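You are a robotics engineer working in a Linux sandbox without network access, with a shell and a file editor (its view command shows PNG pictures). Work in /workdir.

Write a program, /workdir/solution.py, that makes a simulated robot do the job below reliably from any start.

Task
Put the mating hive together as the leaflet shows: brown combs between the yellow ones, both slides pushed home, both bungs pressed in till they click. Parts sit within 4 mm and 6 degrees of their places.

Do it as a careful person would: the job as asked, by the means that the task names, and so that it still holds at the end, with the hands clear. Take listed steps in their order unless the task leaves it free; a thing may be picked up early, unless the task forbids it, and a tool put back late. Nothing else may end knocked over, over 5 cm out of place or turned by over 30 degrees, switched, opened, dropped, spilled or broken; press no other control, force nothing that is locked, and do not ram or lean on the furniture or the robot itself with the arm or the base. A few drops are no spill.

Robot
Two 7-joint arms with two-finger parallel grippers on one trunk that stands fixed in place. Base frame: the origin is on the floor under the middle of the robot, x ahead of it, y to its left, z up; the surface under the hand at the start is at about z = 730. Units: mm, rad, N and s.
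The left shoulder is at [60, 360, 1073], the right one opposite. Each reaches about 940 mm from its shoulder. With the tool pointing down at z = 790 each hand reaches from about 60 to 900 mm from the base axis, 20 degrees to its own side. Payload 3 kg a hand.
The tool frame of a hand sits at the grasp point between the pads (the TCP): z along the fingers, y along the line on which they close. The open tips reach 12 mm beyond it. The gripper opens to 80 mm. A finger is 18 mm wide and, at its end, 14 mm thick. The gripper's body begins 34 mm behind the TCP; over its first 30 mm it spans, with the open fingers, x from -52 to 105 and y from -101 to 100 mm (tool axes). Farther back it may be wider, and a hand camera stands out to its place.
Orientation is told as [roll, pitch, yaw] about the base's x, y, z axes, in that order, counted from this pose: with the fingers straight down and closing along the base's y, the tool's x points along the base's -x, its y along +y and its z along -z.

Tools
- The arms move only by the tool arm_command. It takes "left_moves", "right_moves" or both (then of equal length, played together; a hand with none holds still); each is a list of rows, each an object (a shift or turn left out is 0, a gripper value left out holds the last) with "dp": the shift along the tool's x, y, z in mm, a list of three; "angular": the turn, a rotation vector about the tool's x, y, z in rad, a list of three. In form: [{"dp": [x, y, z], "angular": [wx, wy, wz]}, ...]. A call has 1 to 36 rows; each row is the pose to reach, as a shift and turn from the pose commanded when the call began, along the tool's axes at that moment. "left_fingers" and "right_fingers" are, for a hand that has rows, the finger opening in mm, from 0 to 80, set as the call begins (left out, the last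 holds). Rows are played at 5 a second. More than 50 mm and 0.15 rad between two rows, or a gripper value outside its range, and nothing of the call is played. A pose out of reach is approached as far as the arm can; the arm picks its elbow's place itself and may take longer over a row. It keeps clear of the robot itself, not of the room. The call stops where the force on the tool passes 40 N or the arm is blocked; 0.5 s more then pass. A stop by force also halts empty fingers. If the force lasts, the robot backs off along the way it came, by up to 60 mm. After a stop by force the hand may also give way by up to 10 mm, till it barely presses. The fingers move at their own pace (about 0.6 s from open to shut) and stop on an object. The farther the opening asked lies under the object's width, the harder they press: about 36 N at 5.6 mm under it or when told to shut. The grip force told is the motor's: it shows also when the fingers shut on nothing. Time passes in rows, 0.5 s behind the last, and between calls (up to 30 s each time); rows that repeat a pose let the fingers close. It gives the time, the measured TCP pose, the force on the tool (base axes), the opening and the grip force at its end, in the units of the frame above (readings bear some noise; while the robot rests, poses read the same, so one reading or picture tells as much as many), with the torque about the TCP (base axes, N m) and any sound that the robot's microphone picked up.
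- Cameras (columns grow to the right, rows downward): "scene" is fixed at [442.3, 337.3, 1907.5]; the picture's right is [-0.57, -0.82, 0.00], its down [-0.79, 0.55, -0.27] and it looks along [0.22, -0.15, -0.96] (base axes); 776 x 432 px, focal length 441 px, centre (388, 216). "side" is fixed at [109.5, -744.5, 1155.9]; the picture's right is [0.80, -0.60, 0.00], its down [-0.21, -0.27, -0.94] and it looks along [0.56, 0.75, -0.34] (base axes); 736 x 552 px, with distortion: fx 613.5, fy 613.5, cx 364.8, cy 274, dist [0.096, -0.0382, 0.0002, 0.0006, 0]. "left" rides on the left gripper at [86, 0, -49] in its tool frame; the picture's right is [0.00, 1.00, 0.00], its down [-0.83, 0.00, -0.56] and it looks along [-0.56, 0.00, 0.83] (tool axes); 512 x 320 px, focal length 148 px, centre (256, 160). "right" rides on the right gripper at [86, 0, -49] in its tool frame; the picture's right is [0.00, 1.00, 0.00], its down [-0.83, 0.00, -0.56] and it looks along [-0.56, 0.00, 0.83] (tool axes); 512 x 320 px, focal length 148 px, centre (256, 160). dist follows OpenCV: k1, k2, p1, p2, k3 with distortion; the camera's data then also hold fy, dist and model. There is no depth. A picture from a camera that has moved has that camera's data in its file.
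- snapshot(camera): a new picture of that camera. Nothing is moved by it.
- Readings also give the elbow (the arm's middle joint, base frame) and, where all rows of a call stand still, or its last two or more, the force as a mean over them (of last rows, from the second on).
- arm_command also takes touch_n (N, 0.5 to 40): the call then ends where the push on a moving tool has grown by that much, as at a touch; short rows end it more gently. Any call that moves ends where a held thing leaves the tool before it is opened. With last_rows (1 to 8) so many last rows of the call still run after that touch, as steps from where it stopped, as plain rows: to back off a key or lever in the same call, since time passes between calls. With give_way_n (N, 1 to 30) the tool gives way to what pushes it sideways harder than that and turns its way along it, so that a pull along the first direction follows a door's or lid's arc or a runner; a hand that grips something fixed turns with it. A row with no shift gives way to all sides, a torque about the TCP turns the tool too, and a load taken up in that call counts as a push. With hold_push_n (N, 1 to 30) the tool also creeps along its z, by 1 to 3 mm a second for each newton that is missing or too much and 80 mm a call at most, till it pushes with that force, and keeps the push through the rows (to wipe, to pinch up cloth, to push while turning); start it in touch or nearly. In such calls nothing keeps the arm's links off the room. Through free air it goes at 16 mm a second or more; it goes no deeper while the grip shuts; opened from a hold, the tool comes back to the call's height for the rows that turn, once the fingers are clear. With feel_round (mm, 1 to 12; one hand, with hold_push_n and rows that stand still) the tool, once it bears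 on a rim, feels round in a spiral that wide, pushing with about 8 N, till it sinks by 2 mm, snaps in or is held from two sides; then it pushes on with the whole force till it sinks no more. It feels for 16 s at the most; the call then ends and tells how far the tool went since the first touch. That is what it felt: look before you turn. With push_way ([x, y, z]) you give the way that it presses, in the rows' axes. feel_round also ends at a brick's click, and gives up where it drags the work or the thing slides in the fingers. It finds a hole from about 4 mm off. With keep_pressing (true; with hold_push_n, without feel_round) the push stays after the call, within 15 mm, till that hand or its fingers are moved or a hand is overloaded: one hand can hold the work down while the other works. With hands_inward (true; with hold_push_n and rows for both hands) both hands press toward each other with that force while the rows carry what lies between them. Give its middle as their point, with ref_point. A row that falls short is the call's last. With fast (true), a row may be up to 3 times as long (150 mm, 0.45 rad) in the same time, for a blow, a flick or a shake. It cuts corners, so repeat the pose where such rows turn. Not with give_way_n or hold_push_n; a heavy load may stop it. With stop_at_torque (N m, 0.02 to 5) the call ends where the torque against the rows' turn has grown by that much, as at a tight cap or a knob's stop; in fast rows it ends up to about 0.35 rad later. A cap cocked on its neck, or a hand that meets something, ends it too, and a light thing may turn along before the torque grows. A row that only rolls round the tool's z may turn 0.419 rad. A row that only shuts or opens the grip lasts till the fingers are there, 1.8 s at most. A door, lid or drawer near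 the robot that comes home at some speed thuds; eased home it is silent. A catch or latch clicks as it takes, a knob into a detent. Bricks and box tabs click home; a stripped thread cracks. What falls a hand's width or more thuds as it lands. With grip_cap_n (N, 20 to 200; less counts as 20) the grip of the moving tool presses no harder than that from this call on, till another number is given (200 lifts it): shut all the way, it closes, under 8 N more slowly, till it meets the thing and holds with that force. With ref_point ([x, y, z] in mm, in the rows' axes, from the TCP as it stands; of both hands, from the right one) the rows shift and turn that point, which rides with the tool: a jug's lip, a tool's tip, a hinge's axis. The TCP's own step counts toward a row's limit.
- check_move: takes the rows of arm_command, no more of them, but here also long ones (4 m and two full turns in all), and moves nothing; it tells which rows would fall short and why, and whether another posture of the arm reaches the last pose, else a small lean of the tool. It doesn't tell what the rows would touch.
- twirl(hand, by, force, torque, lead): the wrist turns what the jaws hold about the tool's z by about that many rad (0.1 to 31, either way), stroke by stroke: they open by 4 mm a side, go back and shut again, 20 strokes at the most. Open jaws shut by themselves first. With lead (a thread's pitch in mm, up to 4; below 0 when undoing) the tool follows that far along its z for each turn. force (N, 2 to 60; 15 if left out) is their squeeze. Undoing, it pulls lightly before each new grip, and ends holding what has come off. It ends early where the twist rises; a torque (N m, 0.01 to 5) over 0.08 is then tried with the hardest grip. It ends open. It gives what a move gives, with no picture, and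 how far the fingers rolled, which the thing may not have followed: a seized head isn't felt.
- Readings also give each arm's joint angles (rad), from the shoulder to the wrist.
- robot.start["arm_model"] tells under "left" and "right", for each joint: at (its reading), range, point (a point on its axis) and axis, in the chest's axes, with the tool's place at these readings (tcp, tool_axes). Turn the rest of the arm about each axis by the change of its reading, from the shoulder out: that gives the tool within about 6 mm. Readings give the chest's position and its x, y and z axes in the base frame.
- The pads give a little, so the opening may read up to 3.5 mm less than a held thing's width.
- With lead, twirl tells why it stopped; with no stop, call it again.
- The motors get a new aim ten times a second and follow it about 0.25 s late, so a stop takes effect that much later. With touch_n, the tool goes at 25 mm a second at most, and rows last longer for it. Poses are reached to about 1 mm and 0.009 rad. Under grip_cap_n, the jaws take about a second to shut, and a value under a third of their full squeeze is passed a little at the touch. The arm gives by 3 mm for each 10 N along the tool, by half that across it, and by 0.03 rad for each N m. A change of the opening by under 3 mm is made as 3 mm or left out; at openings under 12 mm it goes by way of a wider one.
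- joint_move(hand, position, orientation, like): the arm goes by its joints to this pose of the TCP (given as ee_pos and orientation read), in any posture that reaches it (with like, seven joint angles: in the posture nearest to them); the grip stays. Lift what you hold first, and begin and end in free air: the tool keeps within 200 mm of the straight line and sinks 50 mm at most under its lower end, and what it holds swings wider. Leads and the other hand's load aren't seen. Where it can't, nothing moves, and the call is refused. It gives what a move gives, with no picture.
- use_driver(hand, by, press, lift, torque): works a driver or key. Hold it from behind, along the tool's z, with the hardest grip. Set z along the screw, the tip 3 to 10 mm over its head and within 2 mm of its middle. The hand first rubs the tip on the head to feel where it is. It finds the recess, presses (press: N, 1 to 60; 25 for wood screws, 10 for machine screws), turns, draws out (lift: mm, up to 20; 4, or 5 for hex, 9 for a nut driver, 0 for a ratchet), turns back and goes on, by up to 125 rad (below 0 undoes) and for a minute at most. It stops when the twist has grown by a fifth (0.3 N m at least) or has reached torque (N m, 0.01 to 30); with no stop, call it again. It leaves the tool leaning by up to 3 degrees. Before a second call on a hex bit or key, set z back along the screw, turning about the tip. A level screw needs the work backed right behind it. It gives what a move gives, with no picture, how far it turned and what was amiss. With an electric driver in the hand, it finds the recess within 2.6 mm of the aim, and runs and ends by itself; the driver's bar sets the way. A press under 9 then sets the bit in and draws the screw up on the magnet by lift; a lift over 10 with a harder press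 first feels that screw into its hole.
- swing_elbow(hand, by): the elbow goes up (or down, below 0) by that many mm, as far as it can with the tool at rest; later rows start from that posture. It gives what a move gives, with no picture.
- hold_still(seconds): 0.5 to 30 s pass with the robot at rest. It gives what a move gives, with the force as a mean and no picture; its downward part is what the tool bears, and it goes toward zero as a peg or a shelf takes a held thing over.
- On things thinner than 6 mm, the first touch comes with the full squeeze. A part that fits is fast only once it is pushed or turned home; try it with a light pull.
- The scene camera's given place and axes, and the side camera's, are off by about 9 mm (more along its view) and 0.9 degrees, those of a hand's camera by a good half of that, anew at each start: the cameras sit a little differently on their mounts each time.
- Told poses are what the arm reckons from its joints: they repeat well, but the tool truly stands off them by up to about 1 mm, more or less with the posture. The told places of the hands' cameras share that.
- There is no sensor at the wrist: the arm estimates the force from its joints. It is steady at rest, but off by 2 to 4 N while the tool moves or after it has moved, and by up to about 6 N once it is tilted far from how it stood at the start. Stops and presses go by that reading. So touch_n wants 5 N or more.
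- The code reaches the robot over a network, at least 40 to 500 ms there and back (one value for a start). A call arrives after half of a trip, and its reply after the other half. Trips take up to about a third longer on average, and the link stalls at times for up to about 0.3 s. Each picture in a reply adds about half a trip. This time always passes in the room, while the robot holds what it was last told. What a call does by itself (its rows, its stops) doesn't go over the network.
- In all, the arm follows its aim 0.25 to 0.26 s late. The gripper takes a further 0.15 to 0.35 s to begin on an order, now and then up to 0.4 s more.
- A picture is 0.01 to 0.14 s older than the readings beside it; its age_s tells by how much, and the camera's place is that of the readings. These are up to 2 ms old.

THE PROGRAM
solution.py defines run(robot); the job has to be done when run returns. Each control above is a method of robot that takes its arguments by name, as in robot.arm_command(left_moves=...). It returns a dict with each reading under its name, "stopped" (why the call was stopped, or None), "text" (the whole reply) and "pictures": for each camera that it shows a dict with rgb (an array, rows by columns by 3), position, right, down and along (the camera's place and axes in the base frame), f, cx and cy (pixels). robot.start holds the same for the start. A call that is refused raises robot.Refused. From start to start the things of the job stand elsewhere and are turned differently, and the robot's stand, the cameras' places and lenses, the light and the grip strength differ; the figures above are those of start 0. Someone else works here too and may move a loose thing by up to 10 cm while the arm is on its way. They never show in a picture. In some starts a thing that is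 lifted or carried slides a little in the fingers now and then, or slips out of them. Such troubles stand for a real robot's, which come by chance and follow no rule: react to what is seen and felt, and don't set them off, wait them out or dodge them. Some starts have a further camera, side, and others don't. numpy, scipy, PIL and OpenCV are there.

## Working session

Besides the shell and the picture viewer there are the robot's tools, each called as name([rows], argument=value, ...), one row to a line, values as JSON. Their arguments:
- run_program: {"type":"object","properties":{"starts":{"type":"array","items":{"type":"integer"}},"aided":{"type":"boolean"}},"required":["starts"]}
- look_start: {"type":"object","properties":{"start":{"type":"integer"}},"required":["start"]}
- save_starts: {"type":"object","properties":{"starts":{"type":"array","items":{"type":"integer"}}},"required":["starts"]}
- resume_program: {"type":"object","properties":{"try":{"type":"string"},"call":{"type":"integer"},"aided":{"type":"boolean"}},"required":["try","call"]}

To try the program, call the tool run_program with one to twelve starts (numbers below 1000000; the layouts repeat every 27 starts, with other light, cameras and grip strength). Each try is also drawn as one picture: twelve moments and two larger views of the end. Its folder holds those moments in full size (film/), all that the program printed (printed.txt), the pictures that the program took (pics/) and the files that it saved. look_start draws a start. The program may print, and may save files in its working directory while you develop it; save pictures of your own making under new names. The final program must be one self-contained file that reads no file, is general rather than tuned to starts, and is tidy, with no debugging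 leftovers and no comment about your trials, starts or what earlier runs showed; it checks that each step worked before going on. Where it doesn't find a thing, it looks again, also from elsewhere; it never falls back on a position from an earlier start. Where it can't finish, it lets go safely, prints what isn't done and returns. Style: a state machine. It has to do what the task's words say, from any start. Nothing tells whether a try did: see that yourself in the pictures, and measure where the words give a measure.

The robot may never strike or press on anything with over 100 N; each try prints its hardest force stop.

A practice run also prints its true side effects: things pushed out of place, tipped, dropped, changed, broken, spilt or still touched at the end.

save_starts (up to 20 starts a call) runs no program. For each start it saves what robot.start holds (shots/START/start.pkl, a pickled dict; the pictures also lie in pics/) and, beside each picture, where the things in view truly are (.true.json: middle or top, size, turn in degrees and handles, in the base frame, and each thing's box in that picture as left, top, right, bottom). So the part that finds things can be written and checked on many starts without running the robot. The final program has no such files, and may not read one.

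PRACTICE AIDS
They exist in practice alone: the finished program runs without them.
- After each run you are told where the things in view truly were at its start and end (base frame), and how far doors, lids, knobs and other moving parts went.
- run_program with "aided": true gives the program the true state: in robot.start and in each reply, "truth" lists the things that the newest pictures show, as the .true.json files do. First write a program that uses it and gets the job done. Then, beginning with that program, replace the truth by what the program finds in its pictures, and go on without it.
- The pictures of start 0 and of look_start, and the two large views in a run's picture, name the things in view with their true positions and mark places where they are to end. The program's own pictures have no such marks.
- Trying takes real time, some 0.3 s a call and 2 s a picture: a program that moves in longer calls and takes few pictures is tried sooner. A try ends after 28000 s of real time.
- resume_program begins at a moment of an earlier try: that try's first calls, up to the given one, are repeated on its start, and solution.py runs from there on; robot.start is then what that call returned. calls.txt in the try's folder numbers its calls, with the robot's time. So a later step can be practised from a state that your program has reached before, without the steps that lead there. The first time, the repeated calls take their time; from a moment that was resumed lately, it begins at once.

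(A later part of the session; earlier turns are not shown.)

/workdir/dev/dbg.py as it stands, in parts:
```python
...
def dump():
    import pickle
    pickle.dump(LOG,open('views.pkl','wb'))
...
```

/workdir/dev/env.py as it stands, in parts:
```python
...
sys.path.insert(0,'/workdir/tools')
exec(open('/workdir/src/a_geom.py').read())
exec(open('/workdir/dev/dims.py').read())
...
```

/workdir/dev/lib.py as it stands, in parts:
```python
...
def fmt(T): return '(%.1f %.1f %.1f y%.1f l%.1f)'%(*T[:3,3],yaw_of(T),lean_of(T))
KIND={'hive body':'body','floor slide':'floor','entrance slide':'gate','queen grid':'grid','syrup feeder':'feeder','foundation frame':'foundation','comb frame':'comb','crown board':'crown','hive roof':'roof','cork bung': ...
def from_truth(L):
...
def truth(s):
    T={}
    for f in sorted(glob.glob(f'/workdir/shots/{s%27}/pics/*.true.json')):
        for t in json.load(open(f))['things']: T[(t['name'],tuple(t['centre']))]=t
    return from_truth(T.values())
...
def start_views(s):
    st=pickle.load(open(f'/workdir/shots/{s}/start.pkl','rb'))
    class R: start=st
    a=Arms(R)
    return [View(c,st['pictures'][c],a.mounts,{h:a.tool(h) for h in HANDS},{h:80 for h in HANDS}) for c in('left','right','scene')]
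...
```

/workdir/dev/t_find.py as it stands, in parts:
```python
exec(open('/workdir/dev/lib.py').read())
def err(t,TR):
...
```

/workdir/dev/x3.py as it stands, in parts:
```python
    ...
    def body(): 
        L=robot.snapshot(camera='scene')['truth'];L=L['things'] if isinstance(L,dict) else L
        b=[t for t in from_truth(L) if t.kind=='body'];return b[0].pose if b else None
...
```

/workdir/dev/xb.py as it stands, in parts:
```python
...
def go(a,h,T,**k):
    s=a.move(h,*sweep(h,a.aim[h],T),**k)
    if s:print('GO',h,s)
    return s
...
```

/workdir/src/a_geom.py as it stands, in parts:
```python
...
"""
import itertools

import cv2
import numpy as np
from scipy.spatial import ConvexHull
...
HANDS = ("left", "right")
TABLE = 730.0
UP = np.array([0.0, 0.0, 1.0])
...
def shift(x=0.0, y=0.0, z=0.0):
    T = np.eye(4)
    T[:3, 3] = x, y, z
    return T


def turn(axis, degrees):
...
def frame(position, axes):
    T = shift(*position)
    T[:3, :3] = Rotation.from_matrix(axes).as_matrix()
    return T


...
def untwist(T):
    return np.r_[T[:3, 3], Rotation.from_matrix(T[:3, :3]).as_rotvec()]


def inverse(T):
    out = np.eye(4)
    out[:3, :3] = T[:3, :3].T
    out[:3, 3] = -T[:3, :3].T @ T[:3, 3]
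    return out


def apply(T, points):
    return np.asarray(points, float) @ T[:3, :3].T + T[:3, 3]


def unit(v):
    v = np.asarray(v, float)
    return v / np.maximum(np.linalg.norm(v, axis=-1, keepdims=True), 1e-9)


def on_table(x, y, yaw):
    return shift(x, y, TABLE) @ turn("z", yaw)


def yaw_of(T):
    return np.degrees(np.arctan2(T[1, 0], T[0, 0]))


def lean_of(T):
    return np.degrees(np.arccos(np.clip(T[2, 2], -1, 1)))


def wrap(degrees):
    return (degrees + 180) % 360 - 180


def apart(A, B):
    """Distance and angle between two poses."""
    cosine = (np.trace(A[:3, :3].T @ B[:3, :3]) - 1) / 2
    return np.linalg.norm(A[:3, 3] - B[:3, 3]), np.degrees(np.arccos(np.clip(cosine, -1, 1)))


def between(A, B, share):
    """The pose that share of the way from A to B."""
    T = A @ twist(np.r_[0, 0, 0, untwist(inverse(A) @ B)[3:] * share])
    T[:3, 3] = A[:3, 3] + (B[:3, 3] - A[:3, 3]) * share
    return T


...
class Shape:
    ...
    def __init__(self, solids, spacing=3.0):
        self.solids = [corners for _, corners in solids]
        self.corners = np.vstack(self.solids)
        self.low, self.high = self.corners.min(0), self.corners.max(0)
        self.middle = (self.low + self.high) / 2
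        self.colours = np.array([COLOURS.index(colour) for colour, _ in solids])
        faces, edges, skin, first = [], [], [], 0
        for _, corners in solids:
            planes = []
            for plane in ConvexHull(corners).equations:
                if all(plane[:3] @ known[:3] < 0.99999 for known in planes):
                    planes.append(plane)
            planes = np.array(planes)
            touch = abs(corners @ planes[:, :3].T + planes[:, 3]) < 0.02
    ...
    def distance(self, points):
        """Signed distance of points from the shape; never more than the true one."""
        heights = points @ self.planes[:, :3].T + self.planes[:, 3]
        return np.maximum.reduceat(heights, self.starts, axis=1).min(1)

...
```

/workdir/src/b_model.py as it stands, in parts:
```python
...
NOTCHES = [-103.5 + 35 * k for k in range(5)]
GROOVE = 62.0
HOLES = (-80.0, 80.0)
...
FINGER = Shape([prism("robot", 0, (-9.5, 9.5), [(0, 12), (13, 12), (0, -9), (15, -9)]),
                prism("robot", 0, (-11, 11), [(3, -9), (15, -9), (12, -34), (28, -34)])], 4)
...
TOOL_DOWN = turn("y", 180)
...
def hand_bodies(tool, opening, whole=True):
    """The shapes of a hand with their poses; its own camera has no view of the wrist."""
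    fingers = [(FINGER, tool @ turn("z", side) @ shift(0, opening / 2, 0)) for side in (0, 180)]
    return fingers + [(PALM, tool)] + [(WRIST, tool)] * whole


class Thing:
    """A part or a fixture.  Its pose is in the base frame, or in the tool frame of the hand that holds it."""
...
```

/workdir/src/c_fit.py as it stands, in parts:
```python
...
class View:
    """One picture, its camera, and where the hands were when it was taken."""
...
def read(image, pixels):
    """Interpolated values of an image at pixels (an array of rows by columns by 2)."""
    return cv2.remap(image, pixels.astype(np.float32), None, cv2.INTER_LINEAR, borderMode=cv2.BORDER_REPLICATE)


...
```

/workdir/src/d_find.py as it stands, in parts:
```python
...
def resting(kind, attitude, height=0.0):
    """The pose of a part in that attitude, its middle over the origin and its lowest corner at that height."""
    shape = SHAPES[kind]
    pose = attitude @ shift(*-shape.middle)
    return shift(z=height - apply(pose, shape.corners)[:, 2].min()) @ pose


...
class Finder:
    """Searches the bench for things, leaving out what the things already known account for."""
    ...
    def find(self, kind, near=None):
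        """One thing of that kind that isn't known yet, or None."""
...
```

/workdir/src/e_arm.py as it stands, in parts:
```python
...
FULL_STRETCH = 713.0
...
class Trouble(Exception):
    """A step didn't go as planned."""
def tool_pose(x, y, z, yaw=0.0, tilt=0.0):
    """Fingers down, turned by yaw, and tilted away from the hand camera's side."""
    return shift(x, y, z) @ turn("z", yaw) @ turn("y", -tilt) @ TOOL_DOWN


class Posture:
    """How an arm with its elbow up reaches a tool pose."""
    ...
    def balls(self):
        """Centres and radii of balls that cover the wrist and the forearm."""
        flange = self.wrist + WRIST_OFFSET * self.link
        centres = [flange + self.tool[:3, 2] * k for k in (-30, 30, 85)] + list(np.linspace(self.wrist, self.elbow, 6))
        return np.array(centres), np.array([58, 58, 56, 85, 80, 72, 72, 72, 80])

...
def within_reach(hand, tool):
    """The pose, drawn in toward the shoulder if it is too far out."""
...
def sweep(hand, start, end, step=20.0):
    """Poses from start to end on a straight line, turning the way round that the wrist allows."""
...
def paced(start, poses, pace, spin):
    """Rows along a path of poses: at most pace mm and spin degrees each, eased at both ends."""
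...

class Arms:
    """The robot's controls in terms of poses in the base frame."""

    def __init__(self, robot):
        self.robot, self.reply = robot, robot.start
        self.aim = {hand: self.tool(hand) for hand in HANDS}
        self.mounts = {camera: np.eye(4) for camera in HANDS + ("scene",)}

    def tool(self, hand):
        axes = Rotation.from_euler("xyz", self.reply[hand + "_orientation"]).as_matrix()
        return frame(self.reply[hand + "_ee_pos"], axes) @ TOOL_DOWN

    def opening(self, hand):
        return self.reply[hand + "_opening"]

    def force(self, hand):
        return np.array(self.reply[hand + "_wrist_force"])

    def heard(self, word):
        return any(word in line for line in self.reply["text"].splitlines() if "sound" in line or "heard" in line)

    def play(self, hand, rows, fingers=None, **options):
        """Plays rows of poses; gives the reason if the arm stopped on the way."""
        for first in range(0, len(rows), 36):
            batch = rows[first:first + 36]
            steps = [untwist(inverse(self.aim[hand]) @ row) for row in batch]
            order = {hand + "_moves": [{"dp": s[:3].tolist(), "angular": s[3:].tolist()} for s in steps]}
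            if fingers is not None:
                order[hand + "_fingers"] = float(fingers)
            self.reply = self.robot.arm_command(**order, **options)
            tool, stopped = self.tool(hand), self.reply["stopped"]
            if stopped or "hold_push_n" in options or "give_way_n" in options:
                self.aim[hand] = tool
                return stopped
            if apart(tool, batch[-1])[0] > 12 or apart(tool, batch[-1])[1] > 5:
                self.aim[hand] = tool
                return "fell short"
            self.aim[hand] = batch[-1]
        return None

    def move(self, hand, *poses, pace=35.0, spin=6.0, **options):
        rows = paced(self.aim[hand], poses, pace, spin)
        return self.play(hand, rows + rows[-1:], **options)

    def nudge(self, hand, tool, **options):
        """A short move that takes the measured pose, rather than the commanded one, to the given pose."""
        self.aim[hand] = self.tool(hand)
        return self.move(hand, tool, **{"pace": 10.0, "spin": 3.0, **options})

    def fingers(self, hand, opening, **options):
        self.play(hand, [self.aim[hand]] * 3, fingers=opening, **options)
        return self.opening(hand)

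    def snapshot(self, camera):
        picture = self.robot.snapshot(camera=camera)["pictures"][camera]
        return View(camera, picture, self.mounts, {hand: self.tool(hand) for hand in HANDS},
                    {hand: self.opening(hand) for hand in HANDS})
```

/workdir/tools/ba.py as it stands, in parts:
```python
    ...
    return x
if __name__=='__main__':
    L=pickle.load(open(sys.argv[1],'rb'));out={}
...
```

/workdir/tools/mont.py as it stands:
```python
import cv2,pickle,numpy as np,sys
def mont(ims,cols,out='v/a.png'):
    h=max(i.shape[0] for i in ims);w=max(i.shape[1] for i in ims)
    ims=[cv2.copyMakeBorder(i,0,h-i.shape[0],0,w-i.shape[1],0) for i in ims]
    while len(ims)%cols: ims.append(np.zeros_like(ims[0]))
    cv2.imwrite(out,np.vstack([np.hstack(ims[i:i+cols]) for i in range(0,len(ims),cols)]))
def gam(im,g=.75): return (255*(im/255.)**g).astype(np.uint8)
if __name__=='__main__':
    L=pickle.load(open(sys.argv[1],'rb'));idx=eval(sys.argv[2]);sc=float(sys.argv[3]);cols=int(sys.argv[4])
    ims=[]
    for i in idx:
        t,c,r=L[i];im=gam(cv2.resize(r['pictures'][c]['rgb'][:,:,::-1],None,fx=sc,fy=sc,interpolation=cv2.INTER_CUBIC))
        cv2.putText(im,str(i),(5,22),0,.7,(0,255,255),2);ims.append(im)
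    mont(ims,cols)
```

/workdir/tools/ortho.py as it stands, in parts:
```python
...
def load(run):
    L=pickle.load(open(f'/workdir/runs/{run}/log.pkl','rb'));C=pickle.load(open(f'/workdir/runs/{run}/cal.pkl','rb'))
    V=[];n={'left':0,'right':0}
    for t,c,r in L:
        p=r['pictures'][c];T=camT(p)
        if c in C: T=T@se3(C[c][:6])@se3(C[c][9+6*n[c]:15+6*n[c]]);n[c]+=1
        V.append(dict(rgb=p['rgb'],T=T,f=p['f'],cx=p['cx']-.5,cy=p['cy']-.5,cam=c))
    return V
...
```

View /workdir/start0/pics/000_side.png

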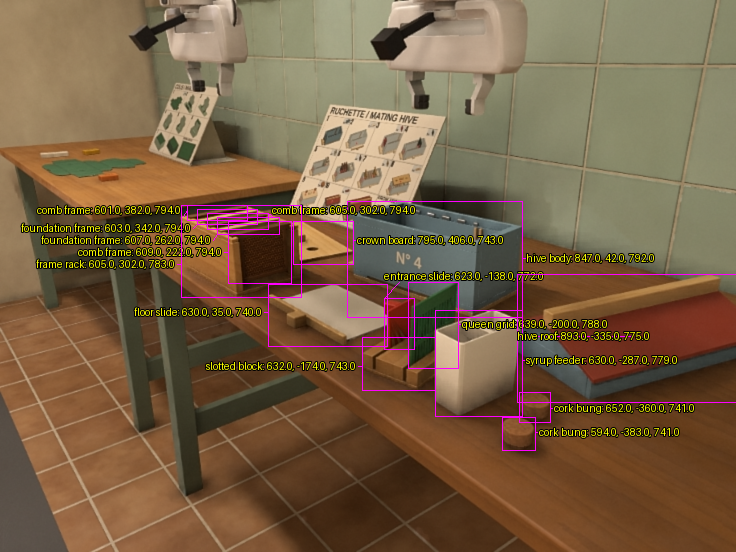

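```bash
cd /workdir && python - <<'E'
import pickle
for s in (0,3,8,15,22,28):
    st=pickle.load(open(f'shots/{s}/start.pkl','rb'));print(st['chest position'],st['left_ee_pos'],st['right_ee_pos'],st['pictures']['left']['f'],list(st['pictures']))
E
python - <<'E'
import re
p='/workdir/src/e_arm.py';s=open(p).read()
i=s.index('class Arms:')
s=s[:i]+'''class Arms:
    """The robot's controls in terms of poses in the base frame."""

    def __init__(self, robot):
        self.robot, self.reply = robot, robot.start
        self.mounts = {camera: np.eye(4) for camera in HANDS + ("scene",)}

    def tool(self, hand):
        axes = Rotation.from_euler("xyz", self.reply[hand + "_orientation"]).as_matrix()
        return frame(self.reply[hand + "_ee_pos"], axes) @ TOOL_DOWN

    def opening(self, hand):
        return self.reply[hand + "_opening"]

    def force(self, hand):
        return np.array(self.reply[hand + "_wrist_force"])

    def heard(self, word):
        return any(word in line for line in self.reply["text"].splitlines() if "sound" in line or "heard" in line)

    def play(self, hand, rows, fingers=None, **options):
        """Plays rows of poses; gives the reason if the arm stopped on the way."""
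        start = self.tool(hand)
        for first in range(0, len(rows), 36):
            batch = rows[first:first + 36]
            steps = [untwist(inverse(start) @ row) for row in batch]
            order = {hand + "_moves": [{"dp": s[:3].tolist(), "angular": s[3:].tolist()} for s in steps]}
            if fingers is not None:
                order[hand + "_fingers"] = float(fingers)
            self.reply = self.robot.arm_command(**order, **options)
            start = batch[-1]
            if self.reply["stopped"]:
                return self.reply["stopped"]
            if "out of reach" in self.reply["text"] and max(apart(self.tool(hand), start)) > 6:
                return "out of reach"
        return None

    def move(self, hand, *poses, pace=35.0, spin=6.0, **options):
        rows = paced(self.tool(hand), poses, pace, spin)
        return self.play(hand, rows + rows[-1:], **options)

    def travel(self, hand, *poses, **options):
        """A move through what should be free air."""
        stopped = self.move(hand, *poses, **options)
        if stopped:
            raise Trouble(f"the {hand} arm stopped: {stopped}")

    def settle(self, hand, tool):
        """Short moves until the measured pose is the given one."""
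        for _ in range(3):
            if max(apart(self.tool(hand), tool)) > 0.25:
                self.travel(hand, tool, pace=10, spin=3)

    def fingers(self, hand, opening, **options):
        self.play(hand, [self.tool(hand)] * 4, fingers=opening, **options)
        return self.opening(hand)

    def snapshot(self, camera):
        picture = self.robot.snapshot(camera=camera)["pictures"][camera]
        return View(camera, picture, self.mounts, {hand: self.tool(hand) for hand in HANDS},
                    {hand: self.opening(hand) for hand in HANDS})
'''
open(p,'w').write(s)
p='/workdir/src/a_geom.py';s=open(p).read()
s=s.replace("import itertools\n","import itertools\nfrom collections import namedtuple\nfrom enum import Enum, auto\n")
s=s.replace("        self.middle = (self.low + self.high) / 2\n","        self.middle, self.radius = (self.low + self.high) / 2, np.linalg.norm(self.high - self.low) / 2\n")
open(p,'w').write(s)
E
cat > src/f_plan.py <<'E'


# ------------------------------------------------------------------ planning

Grip = namedtuple("Grip", "pose width opening cost")
Transfer = namedtuple("Transfer", "thing hand grip place")
Pull = namedtuple("Pull", "thing hand hook way")
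FLIPS = (np.eye(4), HALF_TURN)
HOVER = 70.0
BEST_STAND = (730.0, -15.0, -90.0)


class Place:
    """Where a thing is to go: a pose on a host (or on the bench), and the way in as shifts from it."""

    def __init__(self, host, pose, way=((0, 0, 10), (0, 0, 0))):
        self.host, self.pose, self.way = host, pose, np.array(way, float)

    def at(self, offset=(0, 0, 0)):
        return (self.host.pose if self.host else np.eye(4)) @ shift(*offset) @ self.pose


def pinch(x, y, tip, yaw, tilt):
    """The tool pose that has the fingers' lowest corner at that height."""
    angle = np.radians(tilt)
    return tool_pose(x, y, tip + 12.6 * np.cos(angle) + 9.5 * abs(np.sin(angle)), yaw, tilt)


def make_grips():
    def fan(x, y, tip, yaw, width, opening, tilts=(0, 10, 20, 30), cost=0.0):
        return [Grip(pinch(x, y, tip, yaw + side, way * tilt), width, opening, cost + 0.5 * (tilt / 30) ** 2)
                for tilt in tilts for way in (1, -1)[:1 + (tilt > 0)] for side in (0, 180)]

    def leaning(x, z, lean, width, opening, cost):
        return [Grip(tool_pose(x, 0, z, 0, lean) @ flip, width, opening, cost) for flip in FLIPS]

    grips = {
        "body": [grip for y in (-62, 62) for tip, tilt in ((86, 0), (87, 10), (90, 20), (95, 30))
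                 for grip in fan(-6, y, tip, 0, 14, 40, (tilt,))],
        "floor": [Grip(tool_pose(0, -22, 17, 90, tilt), 22.6, 45, abs(tilt - 20) / 20) for tilt in (20, 27)]
        + fan(0, -19, 4, 90, 22.6, 45, (0,), 1.0),
        "gate": [grip for lean in (15, 25, 35, 45, 55, 70, 90)
                 for grip in leaning(-18.5, 66, lean, 15.2, 34, 0.5 * ((lean - 25) / 30) ** 2)],
        "gate edges": [grip for lean in range(-110, 30, 10) for grip in leaning(0, 58, lean, 59.6, 80, 0)],
        "grid": fan(0, 0, 82, 90, 3.8, 24),
        "feeder": fan(0, 0, 78, 0, 8, 30, (0, 8, 16, 24)),
        "comb": fan(0, 0, 77, 90, 16, 28, (0, 10, 20, 28, 35)),
        "foundation": fan(0, 0, 85.5, 90, 16, 28, (0, 10, 20, 28, 35)),
        "crown": fan(0, 0, 8.5, 0, 14.6, 40) + fan(0, 0, 8.5, 90, 54, 78, cost=0.2),
        "bung": [grip for yaw in range(0, 180, 30) for grip in fan(0, 0, 10.5, yaw, 33.6, 56, (0, 15, 28))],
        "roof": fan(0, 0, 70, 0, 17.6, 42, (0, 10, 20, 30, 38)),
    }
    return grips


GRIPS = make_grips()


def gap(one, pose, other, other_pose, limit):
    """The distance between two shapes, or the limit if they are farther apart."""
    relative = inverse(other_pose) @ pose
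    if np.linalg.norm(apply(relative, one.middle) - other.middle) > one.radius + other.radius + limit:
        return limit
    least = limit
    for source, target, T in ((one, other, relative), (other, one, inverse(relative))):
        points = apply(T, source.shell)
        points = points[((points > target.low - limit - 4) & (points < target.high + limit + 4)).all(1)]
        if not len(points):
            break
        least = min(least, target.distance(points).min())
    return least


def shape_clear(shape, pose, things, margin):
    return all(gap(shape, pose, thing.shape, thing.pose, margin) >= margin for thing in things)


def hand_clear(hand, tool, opening, things, margin=0.5):
    """Whether the fingers keep that margin from the bench and the things, and the rest of the arm a wider one."""
    for shape, pose in hand_bodies(tool, opening):
        room = margin if shape is FINGER else margin + 2.5
        if apply(pose, shape.corners)[:, 2].min() < TABLE + room or not shape_clear(shape, pose, things, room):
            return False
    centres, radii = Posture(hand, tool).balls()
    return all((thing.shape.distance(apply(inverse(thing.pose), centres)) > radii + margin).all()
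               for thing in things if apply(thing.pose, thing.shape.corners)[:, 2].max() > (centres[:, 2] - radii).min())


def effort(hand, *tools):
    """The worst strain in these poses; infinite if the arm can't take one of them."""
    worst = 0.0
    for tool in tools:
        posture = Posture(hand, tool)
        if not posture.feasible:
            return np.inf
        worst = max(worst, posture.strain)
    return worst


def shaft_clear(hand, tool, opening, things):
    """Whether a hand can come straight down to this pose."""
    return all(hand_clear(hand, shift(z=z) @ tool, opening, things) for z in (0, 8, 20, 40, HOVER))


def letting_go(thing, grip):
    """The opening at which a hand lets go."""
    return grip.width + 4 if thing.kind in ("comb", "foundation") else grip.opening


def family(thing, things):
    """A thing with all that it carries."""
    return [thing] + [member for guest in things if guest.host is thing for member in family(guest, things)]


def without(things, *unwanted):
    return [thing for thing in things if thing not in unwanted]


class Planner:
    """Finds ways to move one thing among the others."""

    def __init__(self, thing, things, grips=None):
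        self.thing, self.grips = thing, GRIPS[grips or thing.kind]
        self.others = without(things, *family(thing, things))
        self.guests = family(thing, things)[1:]

    def standing(self, pose):
        """The things, with this one and its guests moved to that pose."""
        moved = pose @ inverse(self.thing.pose)
        return self.others + [Thing(thing.kind, moved @ thing.pose) for thing in [self.thing] + self.guests]

    def options(self, poses, among=None):
        """The hands and grips whose arm can hold the thing in all these poses, easiest first."""
        among = [(0, hand, grip) for hand in HANDS for grip in self.grips] if among is None else among
        rated = [(max(cost, grip.cost + effort(hand, *(pose @ grip.pose for pose in poses))), hand, grip)
                 for cost, hand, grip in among]
        return sorted((option for option in rated if option[0] < np.inf), key=lambda option: option[0])

    def takes(self, pose, among=None):
        return self.options([pose, shift(z=HOVER if self.thing.kind != "body" else 30) @ pose], among)

    def puts(self, place, among=None):
        return self.options([place.at(offset) for offset in place.way], among)

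    def can_take(self, hand, grip, pose):
        return shaft_clear(hand, pose @ grip.pose, grip.opening, self.standing(pose))

    def can_put(self, hand, grip, place):
        end = place.at(place.way[-1])
        return (shaft_clear(hand, end @ grip.pose, letting_go(self.thing, grip), self.standing(end))
                and all(hand_clear(hand, place.at(offset) @ grip.pose, grip.width, self.others) for offset in place.way))

    def way_free(self, place):
        """Whether the thing itself has room on its way in."""
        strangers = without(self.others, *family(place.host, self.others)) if place.host else self.others
        return all(shape_clear(self.thing.shape, place.at(offset), strangers, 5 if place.host else 14)
                   for offset in place.way)

    def direct(self, places, pose=None):
        """The easiest transfer with one grip to any of these places, or None."""
        pose = self.thing.pose if pose is None else pose
        takes = self.takes(pose)
        options = [(*option, place) for place in places if self.way_free(place) for option in self.puts(place, takes)]
        for _, hand, grip, place in sorted(options, key=lambda option: option[0]):
            if self.can_take(hand, grip, pose) and self.can_put(hand, grip, place):
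                return Transfer(self.thing, hand, grip, place)
        return None

    def finishes(self, places):
        """The hands and grips that can put the thing in one of these places."""
        return [option for place in places if self.way_free(place) for option in self.puts(place)
                if self.can_put(*option[1:], place)]

    def rests(self, places):
        """Free poses on the bench from which one grip takes the thing to one of these places."""
        finishes = self.finishes(places)
        attitude = turn("y", GATE_RESTS[0]) if self.thing.kind == "gate" else np.eye(4)
        rest = resting(self.thing.kind, attitude)
        spots = sorted(itertools.product(range(590, 760, 30), range(-300, 301, 40)),
                       key=lambda spot: np.hypot(3 * (spot[0] - 600), spot[1]))
        for x, y in spots if finishes else ():
            poses = [on_table(x, y, yaw) @ rest for yaw in range(0, 30 if self.thing.kind == "bung" else 360, 30)]
            options = [(*option, pose) for pose in poses if apply(pose, self.thing.shape.corners)[:, 0].min() > 545
                       and self.way_free(Place(None, pose)) for option in self.takes(pose, finishes)]
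            seen = []
            for cost, hand, grip, pose in sorted(options, key=lambda option: option[0]):
                if cost < 1.5 and not any(pose is known for known in seen) and self.can_take(hand, grip, pose):
                    seen.append(pose)
                    yield pose

    def relay(self, places):
        """A transfer to a place on the bench from which the thing can be taken on, or None."""
        takes = [option for option in self.takes(self.thing.pose) if self.can_take(*option[1:], self.thing.pose)]
        for pose in self.rests(places) if takes else ():
            for cost, hand, grip in self.puts(Place(None, pose), takes):
                if self.can_put(hand, grip, Place(None, pose)):
                    return Transfer(self.thing, hand, grip, Place(None, pose))
        return None

    def turn_over(self, places):
        """A transfer of a gate that lies on its tab to where it leans backward and can be laid down, or None."""
        edges = Planner(self.thing, self.others + [self.thing], "gate edges")
        takes = [option for option in edges.takes(self.thing.pose) if edges.can_take(*option[1:], self.thing.pose)]
        for flat in self.rests(places) if takes else ():
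            place = Place(None, leaned(flat, FIRST_LEAN))
            for cost, hand, grip in edges.puts(place, takes):
                path = laying_down(place.pose, place.pose @ grip.pose)
                if effort(hand, *path) < 1.5 and all(hand_clear(hand, tool, 80, self.others) for tool in path):
                    return Transfer(self.thing, hand, grip, place)
        return None

    def pull(self, places):
        """How to hook a roof that is out of reach behind its ridge and draw it nearer, or None."""
        pose, farthest = self.thing.pose, None
        pose = pose if pose[0, 1] > 0 else pose @ HALF_TURN
        hooks = [(hand, along, pose @ tool_pose(along, 14 + 0.45 * tilt, z, 90, tilt)) for hand in HANDS
                 for along in (0, -50, 50, -100, 100) for tilt, z in ((25, 82), (35, 82), (42, 84))]
        hooks = [(hand, along, hook) for hand, along, hook in hooks
                 if effort(hand, hook, shift(z=HOVER) @ hook) < np.inf and shaft_clear(hand, hook, 0, self.standing(pose))]
        for length in (25, 45, 65, 85, 105):
            for hand, along, hook in hooks:
                share = length / (along ** 2 + 150 ** 2)
                drawn = pose @ shift(0, -share * 150 ** 2) @ turn("z", -np.degrees(share * along))
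                way = -pose[:3, 1] * (length + 15)
                if shape_clear(self.thing.shape, drawn, self.others, 20) and hand_clear(hand, shift(*way) @ hook, 0, self.others):
                    farthest = Pull(self.thing, hand, hook, way)
                    if self.direct(places, drawn):
                        return farthest
        return farthest


FIRST_LEAN = 22.0


def leaned(pose, lean):
    """The pose of a gate that has the same bottom edge on the bench and leans backward by that angle."""
    return on_table(*apply(pose, [2, 0, 0])[:2], yaw_of(pose @ turn("z", 90)) - 90) @ turn("y", lean) @ shift(x=-2)


def laying_down(pose, tool):
    """Tool poses that lower a leaning gate, held by its edges, onto its back: it turns between the fingers."""
    held = apply(inverse(pose), tool[:3, 3])
    upright = tool_pose(0, 0, 0, yaw_of(tool @ turn("z", 90)) + 90)
    path = []
    for share in np.linspace(0, 1, 9):
        step = between(tool, upright, share)
        step[:3, 3] = apply(leaned(pose, FIRST_LEAN + share * (76 - FIRST_LEAN)), held)
        path.append(step)
    return path


def route(hand, start, end, opening, things, load=None, rises=range(0, 260, 20)):
    """A path up from start, across and down to end that is clear, for a load (in the tool's frame) too."""
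    def free(tool):
        return ((load is None or shape_clear(load.shape, tool @ load.pose, things, 8))
                and Posture(hand, tool).stretch < FULL_STRETCH + 2 and hand_clear(hand, tool, opening, things, 8))

    level = max(start[2, 3], end[2, 3])
    for rise in rises:
        ends = [within_reach(hand, shift(z=level + rise - pose[2, 3]) @ pose) for pose in (start, end)]
        line = [ends[0]] + sweep(hand, *ends)
        for bulge in (0, 45, 90)[:1 + 2 * (len(line) > 6)]:
            path = [shift(x=-bulge * np.sin(np.pi * k / (len(line) - 1))) @ tool for k, tool in enumerate(line)]
            if all(free(path[k]) for k in np.argsort(np.arange(len(path)) * 0.618 % 1)):
                return path + [end]
    return None


def awkwardness(pose):
    """How badly the body stands for both hands to work in it."""
    x, y, yaw = BEST_STAND
    return (max(pose[0, 3] - x, 0) / 45) ** 2 + ((pose[1, 3] - y) / 60) ** 2 + (wrap(yaw_of(pose) - yaw) / 20) ** 2


def restand(body, things, suits, worst):
    """The first of up to two transfers that bring the body to a stand that suits and is less awkward than worst."""
    planner = Planner(body, things)

    def transfer(pose, goal):
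        place = Place(None, goal, [(0, 0, 0)])
        for _, hand, grip in planner.takes(goal, planner.takes(pose))[:5]:
            if (planner.can_take(hand, grip, pose) and planner.can_take(hand, grip, goal)
                    and route(hand, pose @ grip.pose, goal @ grip.pose, grip.width, planner.others,
                              Thing("body", inverse(grip.pose)), body_rises(grip))):
                return Transfer(body, hand, grip, place)
        return None

    def stands(xs, ys, yaws, rating):
        poses = sorted((on_table(*stand) for stand in itertools.product(xs, ys, yaws)), key=rating)
        return (pose for pose in poses if planner.way_free(Place(None, pose, [(0, 0, 0)])))

    goals = stands(range(730, 880, 15), range(-135, 121, 15), (-90, -100, -80), awkwardness)
    goals = itertools.takewhile(lambda pose: awkwardness(pose) < worst, goals)
    goals = list(itertools.islice((pose for pose in goals if suits(pose)), 12))
    for goal in goals:
        found = transfer(body.pose, goal)
        if found:
            return found
    halfways = stands(range(800, 921, 20), range(-120, 121, 30), range(-180, 180, 20) if goals else (),
                      lambda pose: max(apart(pose, body.pose)[1], apart(pose, goals[0])[1]) + apart(pose, goals[0])[0] / 3)
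    for halfway in itertools.islice(halfways, 60):
        found = transfer(body.pose, halfway)
        if found and any(transfer(halfway, goal) for goal in goals[::3]):
            return found
    return None


def body_rises(grip):
    """The body is slid over the bench where it can be; only a deep grip lifts it."""
    return (0, 36, 60) if grip.pose[2, 3] < 107 else (0,)


# ---------------------------------------------------------------- the leaflet

class Step:
    """One part's place in the hive: on which host, the way in, and the heights at which it could catch."""

    def __init__(self, name, kind, seat, way, catch, host="body"):
        self.name, self.kind, self.seat, self.catch, self.host = name, kind, seat, catch, host
        self.way = [(0, 0, offset) if np.isscalar(offset) else offset for offset in way]
        self.thing, self.done = None, False

    def places(self, host):
        turns = {"floor": (0,), "gate": (0,), "bung": range(0, 360, 30)}.get(self.kind, (0, 180))
        return [Place(host, self.seat @ turn("z", angle), self.way) for angle in turns]


def leaflet():
    return ([Step("floor slide", "floor", shift(0, -69, 8.7), [(0, -134, 25), (0, -134, 0), (0, -70, 0), (0, -14, 0)], None),
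             Step("entrance slide", "gate", shift(-139, 0, 16.5), [(-10, 0, 66), 62, 0], (53, 47)),
             Step("queen grid", "grid", shift(GROOVE, 0, 17), [120, 0], (94, 87)),
             Step("feeder", "feeder", shift(95, 0, 17), [120, 0], (108, 90))]
            + [Step(f"brown comb {k}", "comb", shift(NOTCHES[k], 0, 29), [108, 0], (14, 2)) for k in (2, 1, 3)]
            + [Step("yellow frame by the grid", "foundation", shift(NOTCHES[4], 0, 29), [108, 7.5], (14, 8)),
               Step("yellow frame by the entrance", "foundation", shift(NOTCHES[0], 0, 29), [108, 11.5], (14, 12)),
               Step("crown board", "crown", shift(0, 0, 125), [20, 0], (3, 0))]
            + [Step(f"bung {k + 1}", "bung", shift(x, 0, -3), [25, 0], (9, 0), "crown") for k, x in enumerate(HOLES)]
            + [Step("roof", "roof", shift(0, 0, 115), [50, 0], (20, 0))])
E
cat > dev/t_plan.py <<'E'
exec(open('/workdir/dev/lib.py').read())
def tilt(T): return round(np.degrees(np.arccos(-T[2,2]))*np.sign(-T[2,0]+1e-9))
def world(s):
    th=truth(s);K={t.kind:t for t in th}
    for t in th:
        if t.kind in('comb','foundation'):t.host=K['rack']
        elif t.kind=='grid' or (t.kind=='gate' and lean_of(t.pose)<6):t.host=K['block']
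        elif t.kind!='gate':t.pose[2,3]=TABLE
        elif lean_of(t.pose)>60:t.pose[2,3]+=TABLE-apply(t.pose,t.shape.corners)[:,2].min()
    for f in glob.glob(f'/workdir/shots/{s}/pics/*.true.json'):
        for t in json.load(open(f))['things']:
            if t['name'] not in KIND and 'leaflet' not in K and t['centre'][1]<700:
                K['leaflet']=Thing('leaflet',on_table(t['centre'][0],t['centre'][1],t['yaw'])@shift(0,-64,0));th.append(K['leaflet'])
    return th,K
def put(t,pose,th):
    M=pose@inverse(t.pose)
    for u in family(t,th):u.pose=M@u.pose
for s in eval(sys.argv[1]):
    th,K=world(s);out=[];t0=time.time();steps=leaflet();B=K['body'];slow=0
    for st in steps:
        t1=time.time()
        if st.kind in('floor','gate'):
            t=K[st.kind]
            def suits(pose):
                W=Planner(B,th).standing(pose);b=[u for u in W if u.kind=='body'][0]
                for u in W:
                    if u.kind=='floor' and st.kind=='gate':u.host=b
                P=Planner(t,W);return any(P.can_put(h,g,p) for p in st.places(b) if P.way_free(p) for c,h,g in P.puts(p) if c<1.2)
            for k in range(3):
                ok=suits(B.pose)
                if ok and st.kind=='floor':break
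                tr=restand(B,th,suits,awkwardness(B.pose)-1.5 if ok else np.inf)
                if not tr:
                    if not ok:out.append('NOSTAND')
                    break
                r=route(tr.hand,B.pose@tr.grip.pose,tr.place.pose@tr.grip.pose,14,without(th,*family(B,th)),Thing('body',inverse(tr.grip.pose)),body_rises(tr.grip))
                out.append('B%s%d^%d(%d,%d,%d)'%(tr.hand[0],tilt(B.pose@tr.grip.pose),r[0][2,3]-r[-1][2,3],*tr.place.pose[:2,3],yaw_of(tr.place.pose)));put(B,tr.place.pose,th)
        host=K[st.host];pl=st.places(host);C=[t for t in th if t.kind==st.kind and t not in[x.thing for x in steps]]
        for k in range(4):
            tr=None
            for t in C:
                tr=tr or Planner(t,th).direct(pl)
            if tr:
                t=tr.thing;a=t.pose@tr.grip.pose;b=tr.place.at(tr.place.way[0])@tr.grip.pose;e=tr.place.at(tr.place.way[-1])@tr.grip.pose
                r=route(tr.hand,a,b,tr.grip.width,without(th,t),Thing(t.kind,inverse(tr.grip.pose)))
                ef=effort(tr.hand,a,b,e)
                out.append('%s%s%d%s%s'%(st.kind[:2],tr.hand[0].upper(),tilt(e),'' if ef<.5 else '~%.1f'%ef,'' if r else 'NOROUTE'));put(t,tr.place.at(),th);t.host=host;st.thing=t;break
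            t=C[0];P=Planner(t,th)
            if st.kind=='roof':
                p=P.pull(pl)
                if p:
                    along=(p.hook[:3,3]-t.pose[:3,3])@np.cross(-unit(p.way),UP);L=np.linalg.norm(p.way)-6;sh=L/(along**2+150**2);pose=t.pose if t.pose[0,1]>0 else t.pose@HALF_TURN
                    t.pose=pose@shift(0,-sh*150**2)@turn('z',-np.degrees(sh*along));out.append('pull(%d,%d)'%(along,L));continue
            tr=P.relay(pl)
            if tr:out.append('relay%s(%d,%d)'%(tr.hand[0],*tr.place.pose[:2,3]));t.pose=tr.place.pose;t.host=None;continue
            tr=st.kind=='gate' and P.turn_over(pl)
            if tr:out.append('flip%s(%d>%d)'%(tr.hand[0],tilt(t.pose@tr.grip.pose),tilt(tr.place.pose@tr.grip.pose)));t.pose=leaned(tr.place.pose,90);continue
            out.append('FAIL-'+st.kind);put(t,pl[0].at(),th);t.host=host;st.thing=t;break
        slow=max(slow,time.time()-t1)
    print(s,' '.join(out),'%ds/%d'%(time.time()-t0,slow),flush=True)
E
grep -o '"name": "[a-z ]*"' -h shots/0/pics/*.true.json | sort | uniq -c; grep -o '{"name": "[a-z ]*leaflet[^}]*}' -h shots/0/pics/*.true.json | head -2; OMP_NUM_THREADS=1 python dev/t_plan.py '[0,2]'
```

```text
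[-0.1, -0.2, 1072.9] [527.1, 193.5, 1088.7] [665.8, -180.1, 1082.2] 148.0 ['scene', 'right', 'left', 'side']
[-0.1, 0.0, 1073.1] [574.2, 285.8, 1117.7] [658.3, -210.8, 1044.1] 148.0 ['scene', 'right', 'left', 'side']
[-0.1, -0.0, 1073.2] [603.0, 174.4, 1114.1] [495.3, -203.0, 1041.2] 148.0 ['scene', 'right', 'left', 'side']
[-0.2, -0.1, 1073.0] [535.5, 190.8, 1102.5] [529.3, -275.0, 1055.1] 148.0 ['scene', 'right', 'left', 'side']
[0.0, 0.0, 1073.0] [491.7, 287.5, 1107.2] [630.6, -207.2, 1093.6] 148.0 ['scene', 'right', 'left', 'side']
[-0.1, 0.0, 1073.0] [483.6, 207.5, 1117.3] [549.9, -244.0, 1055.8] 148.0 ['scene', 'right', 'left', 'side']
     12 "name": "comb frame"
      8 "name": "cork bung"
      4 "name": "crown board"
      4 "name": "entrance slide"
      4 "name": "floor slide"
      8 "name": "foundation frame"
      4 "name": "frame rack"
      4 "name": "hive body"
      4 "name": "hive roof"
      4 "name": "queen grid"
      4 "name": "slotted block"
      4 "name": "syrup feeder"
0 FAIL-floor gaL15 grR30 FAIL-feeder coL-28 coL-20 coL35 foR28 foL-20 FAIL-crown FAIL-bung FAIL-bung pull(-99,114) pull(100,114) pull(-99,113) pull(0,114) 4s/1
2 NOSTAND FAIL-floor Bl-20^0(730,-15,-90) FAIL-gate grR0 feR8 coL0 coL0 coL0 foL-10 foL0 crL0 FAIL-bung FAIL-bung pull(99,93) roR-20~0.6 5s/3
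```

```bash
cd /workdir && cat > dev/t_why.py <<'E'
src=open('/workdir/dev/t_plan.py').read();exec(src[:src.index('for s in eval')])
def why(hand,tool,op,things):
    o=[]
    for (sh,p),n in zip(hand_bodies(tool,op),('f1','f2','palm','wrist')):
        z=apply(p,sh.corners)[:,2].min()-TABLE
        if z<4:o.append('%s-table %.1f'%(n,z))
        for t in things:
            g=gap(sh,p,t.shape,t.pose,4)
            if g<(4 if n[0]!='f' else 1):o.append('%s-%s %.1f'%(n,t.kind,g))
    return o
def explain(t,th,pl,n=4):
    P=Planner(t,th);tk=P.takes(t.pose);print(t.kind,'takes',len(tk),'free',[P.way_free(p) for p in pl][:2],'puts',[len(P.puts(p)) for p in pl][:2],'both',[len(P.puts(p,tk)) for p in pl][:2])
    for c,h,g in tk[:n]:print('  take',h,round(c,2),tilt(t.pose@g.pose),why(h,t.pose@g.pose,g.opening,th))
    p=pl[0];e=p.at(p.way[-1])
    for c,h,g in P.puts(p)[:n]:print('  put',h,round(c,2),tilt(e@g.pose),why(h,e@g.pose,letting_go(t,g),P.standing(e)))
if __name__=='__main__':
    th,K=world(0);B=K['body'];S=leaflet()
    explain(K['floor'],th,S[0].places(B))
    put(B,on_table(760,20,-90),th);put(K['floor'],S[0].places(B)[0].at(),th);K['floor'].host=B
    explain(K['gate'],th,S[1].places(B))
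    explain(K['feeder'],th,S[3].places(B))
    put(K['crown'],S[9].places(B)[0].at(),th);K['crown'].host=B
    explain(K['bung'],th,S[10].places(K['crown']))
E
python dev/t_why.py
```

```text
floor takes 6 free [True] puts [6] both [4]
  take right 0.77 20 ['f1-table 2.5', 'f2-table 2.5']
  take right 1.02 0 []
  take right 1.02 0 []
  take left 1.12 0 []
  put left 0.34 20 ['wrist-body 2.5']
  put left 1.09 27 ['f1-floor 0.6', 'f2-floor 0.6']
  put left 1.23 0 ['palm-body 2.0', 'wrist-body -13.0']
  put left 1.23 0 ['palm-body 2.0', 'wrist-body -4.7']
gate takes 11 free [True] puts [12] both [4]
  take right 0 -28 ['palm-body -23.0']
  take right 0.06 -18 ['palm-body -23.8']
  take right 0.06 -38 ['palm-body -20.9']
  take left 0.12 18 ['palm-body -23.8']
  put left 0 25 ['palm-comb 1.8', 'palm-rack -1.3']
  put left 0 -25 ['palm-comb 1.8', 'palm-rack -1.3']
  put left 0.06 15 ['palm-rack 3.4']
  put left 0.06 35 ['palm-comb -6.1', 'palm-rack -5.8']
feeder takes 11 free [True, True] puts [11, 11] both [9, 6]
  take right 0.03 0 []
  take right 0.04 -8 []
  take right 0.07 8 []
  take right 0.09 -8 []
  put right 0 0 []
  put right 0.04 8 []
  put right 0.08 -8 []
  put right 0.14 16 []
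bung takes 42 free [True, True] puts [52, 52] both [12, 11]
  take right 0.12 15 ['f2-feeder -0.9', 'palm-feeder -24.8', 'wrist-roof -0.7']
  take right 0.12 -15 ['f1-feeder -0.9', 'palm-feeder -24.8']
  take right 0.12 -15 ['f1-feeder -3.8', 'palm-feeder -27.1']
  take right 0.12 -15 ['f1-feeder -0.7', 'palm-feeder -27.5', 'wrist-feeder -4.0']
  put left 0 0 []
  put left 0 0 []
  put left 0 0 []
  put left 0 0 []
```

```bash
cd /workdir && cat > dev/leaf.py <<'E'
src=open('/workdir/dev/t_plan.py').read();exec(src[:src.index('for s in eval')])
R={}
for s in range(27):
    V=start_views(s);t=Finder(V,truth(s)).find('leaflet')
    R[s]=t and t.pose;print(s,t and (apply(t.pose,[[-210,0,0],[210,0,0]])[:,:2].round().ravel(),round(t.match,2),round(t.paint,2)),end='; ')
pickle.dump(R,open('/workdir/dev/leaf.pkl','wb'))
E
OMP_NUM_THREADS=1 python dev/leaf.py
```

```text
0 (array([1235.,  388., 1235.,  808.]), np.float64(0.35), 0.87); 1 (array([1202.,  358., 1251.,  775.]), np.float64(0.43), 0.82); 2 (array([966., 597., 957., 177.]), np.float64(0.55), 0.79); 3 (array([968., 617., 938., 198.]), np.float64(0.48), 0.82); 4 (array([1253.,  278., 1241.,  698.]), np.float64(0.39), 0.76); 5 (array([1050.,  497.,  901.,  104.]), np.float64(0.48), 0.79); 6 (array([968., 476., 926.,  58.]), np.float64(0.69), 0.8); 7 (array([958., 621., 992., 202.]), np.float64(0.53), 0.77); 8 (array([1257.,  113., 1260.,  533.]), np.float64(0.41), 0.83); 9 (array([ 936.,  326., 1017.,  -86.]), np.float64(0.49), 0.77); 10 (array([942., 666., 945., 246.]), np.float64(0.53), 0.79); 11 (array([931., 673., 915., 253.]), np.float64(0.58), 0.78); 12 (array([1011.,  496.,  987.,   77.]), np.float64(0.53), 0.8); 13 (array([962., 576., 956., 156.]), np.float64(0.53), 0.8); 14 (array([1162.,  163., 1168.,  583.]),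 np.float64(0.36), 0.82); 15 (array([1219.,  117., 1224.,  537.]), np.float64(0.33), 0.83); 16 (array([1019.,  542.,  955.,  127.]), np.float64(0.6), 0.8); 17 (array([1027.,  612.,  974.,  196.]), np.float64(0.5), 0.79); 18 (array([928., 448., 963.,  30.]), np.float64(0.51), 0.83); 19 (array([1087.,   90., 1093.,  510.]), np.float64(0.47), 0.8); 20 (array([1104.,   41., 1127.,  461.]), np.float64(0.46), 0.71); 21 (array([982., 577., 972., 157.]), np.float64(0.52), 0.8); 22 (array([957., 502., 946.,  82.]), np.float64(0.46), 0.79); 23 (array([ 825.,  164., 1242.,  118.]), np.float64(0.32), 0.67); 24 (array([1069.,  243., 1125.,  659.]), np.float64(0.48), 0.83); 25 (array([ 983.,  520., 1016.,  102.]), np.float64(0.58), 0.8); 26 (array([437., 803., 432., 383.]), np.float64(0.36), 0.39); 
```

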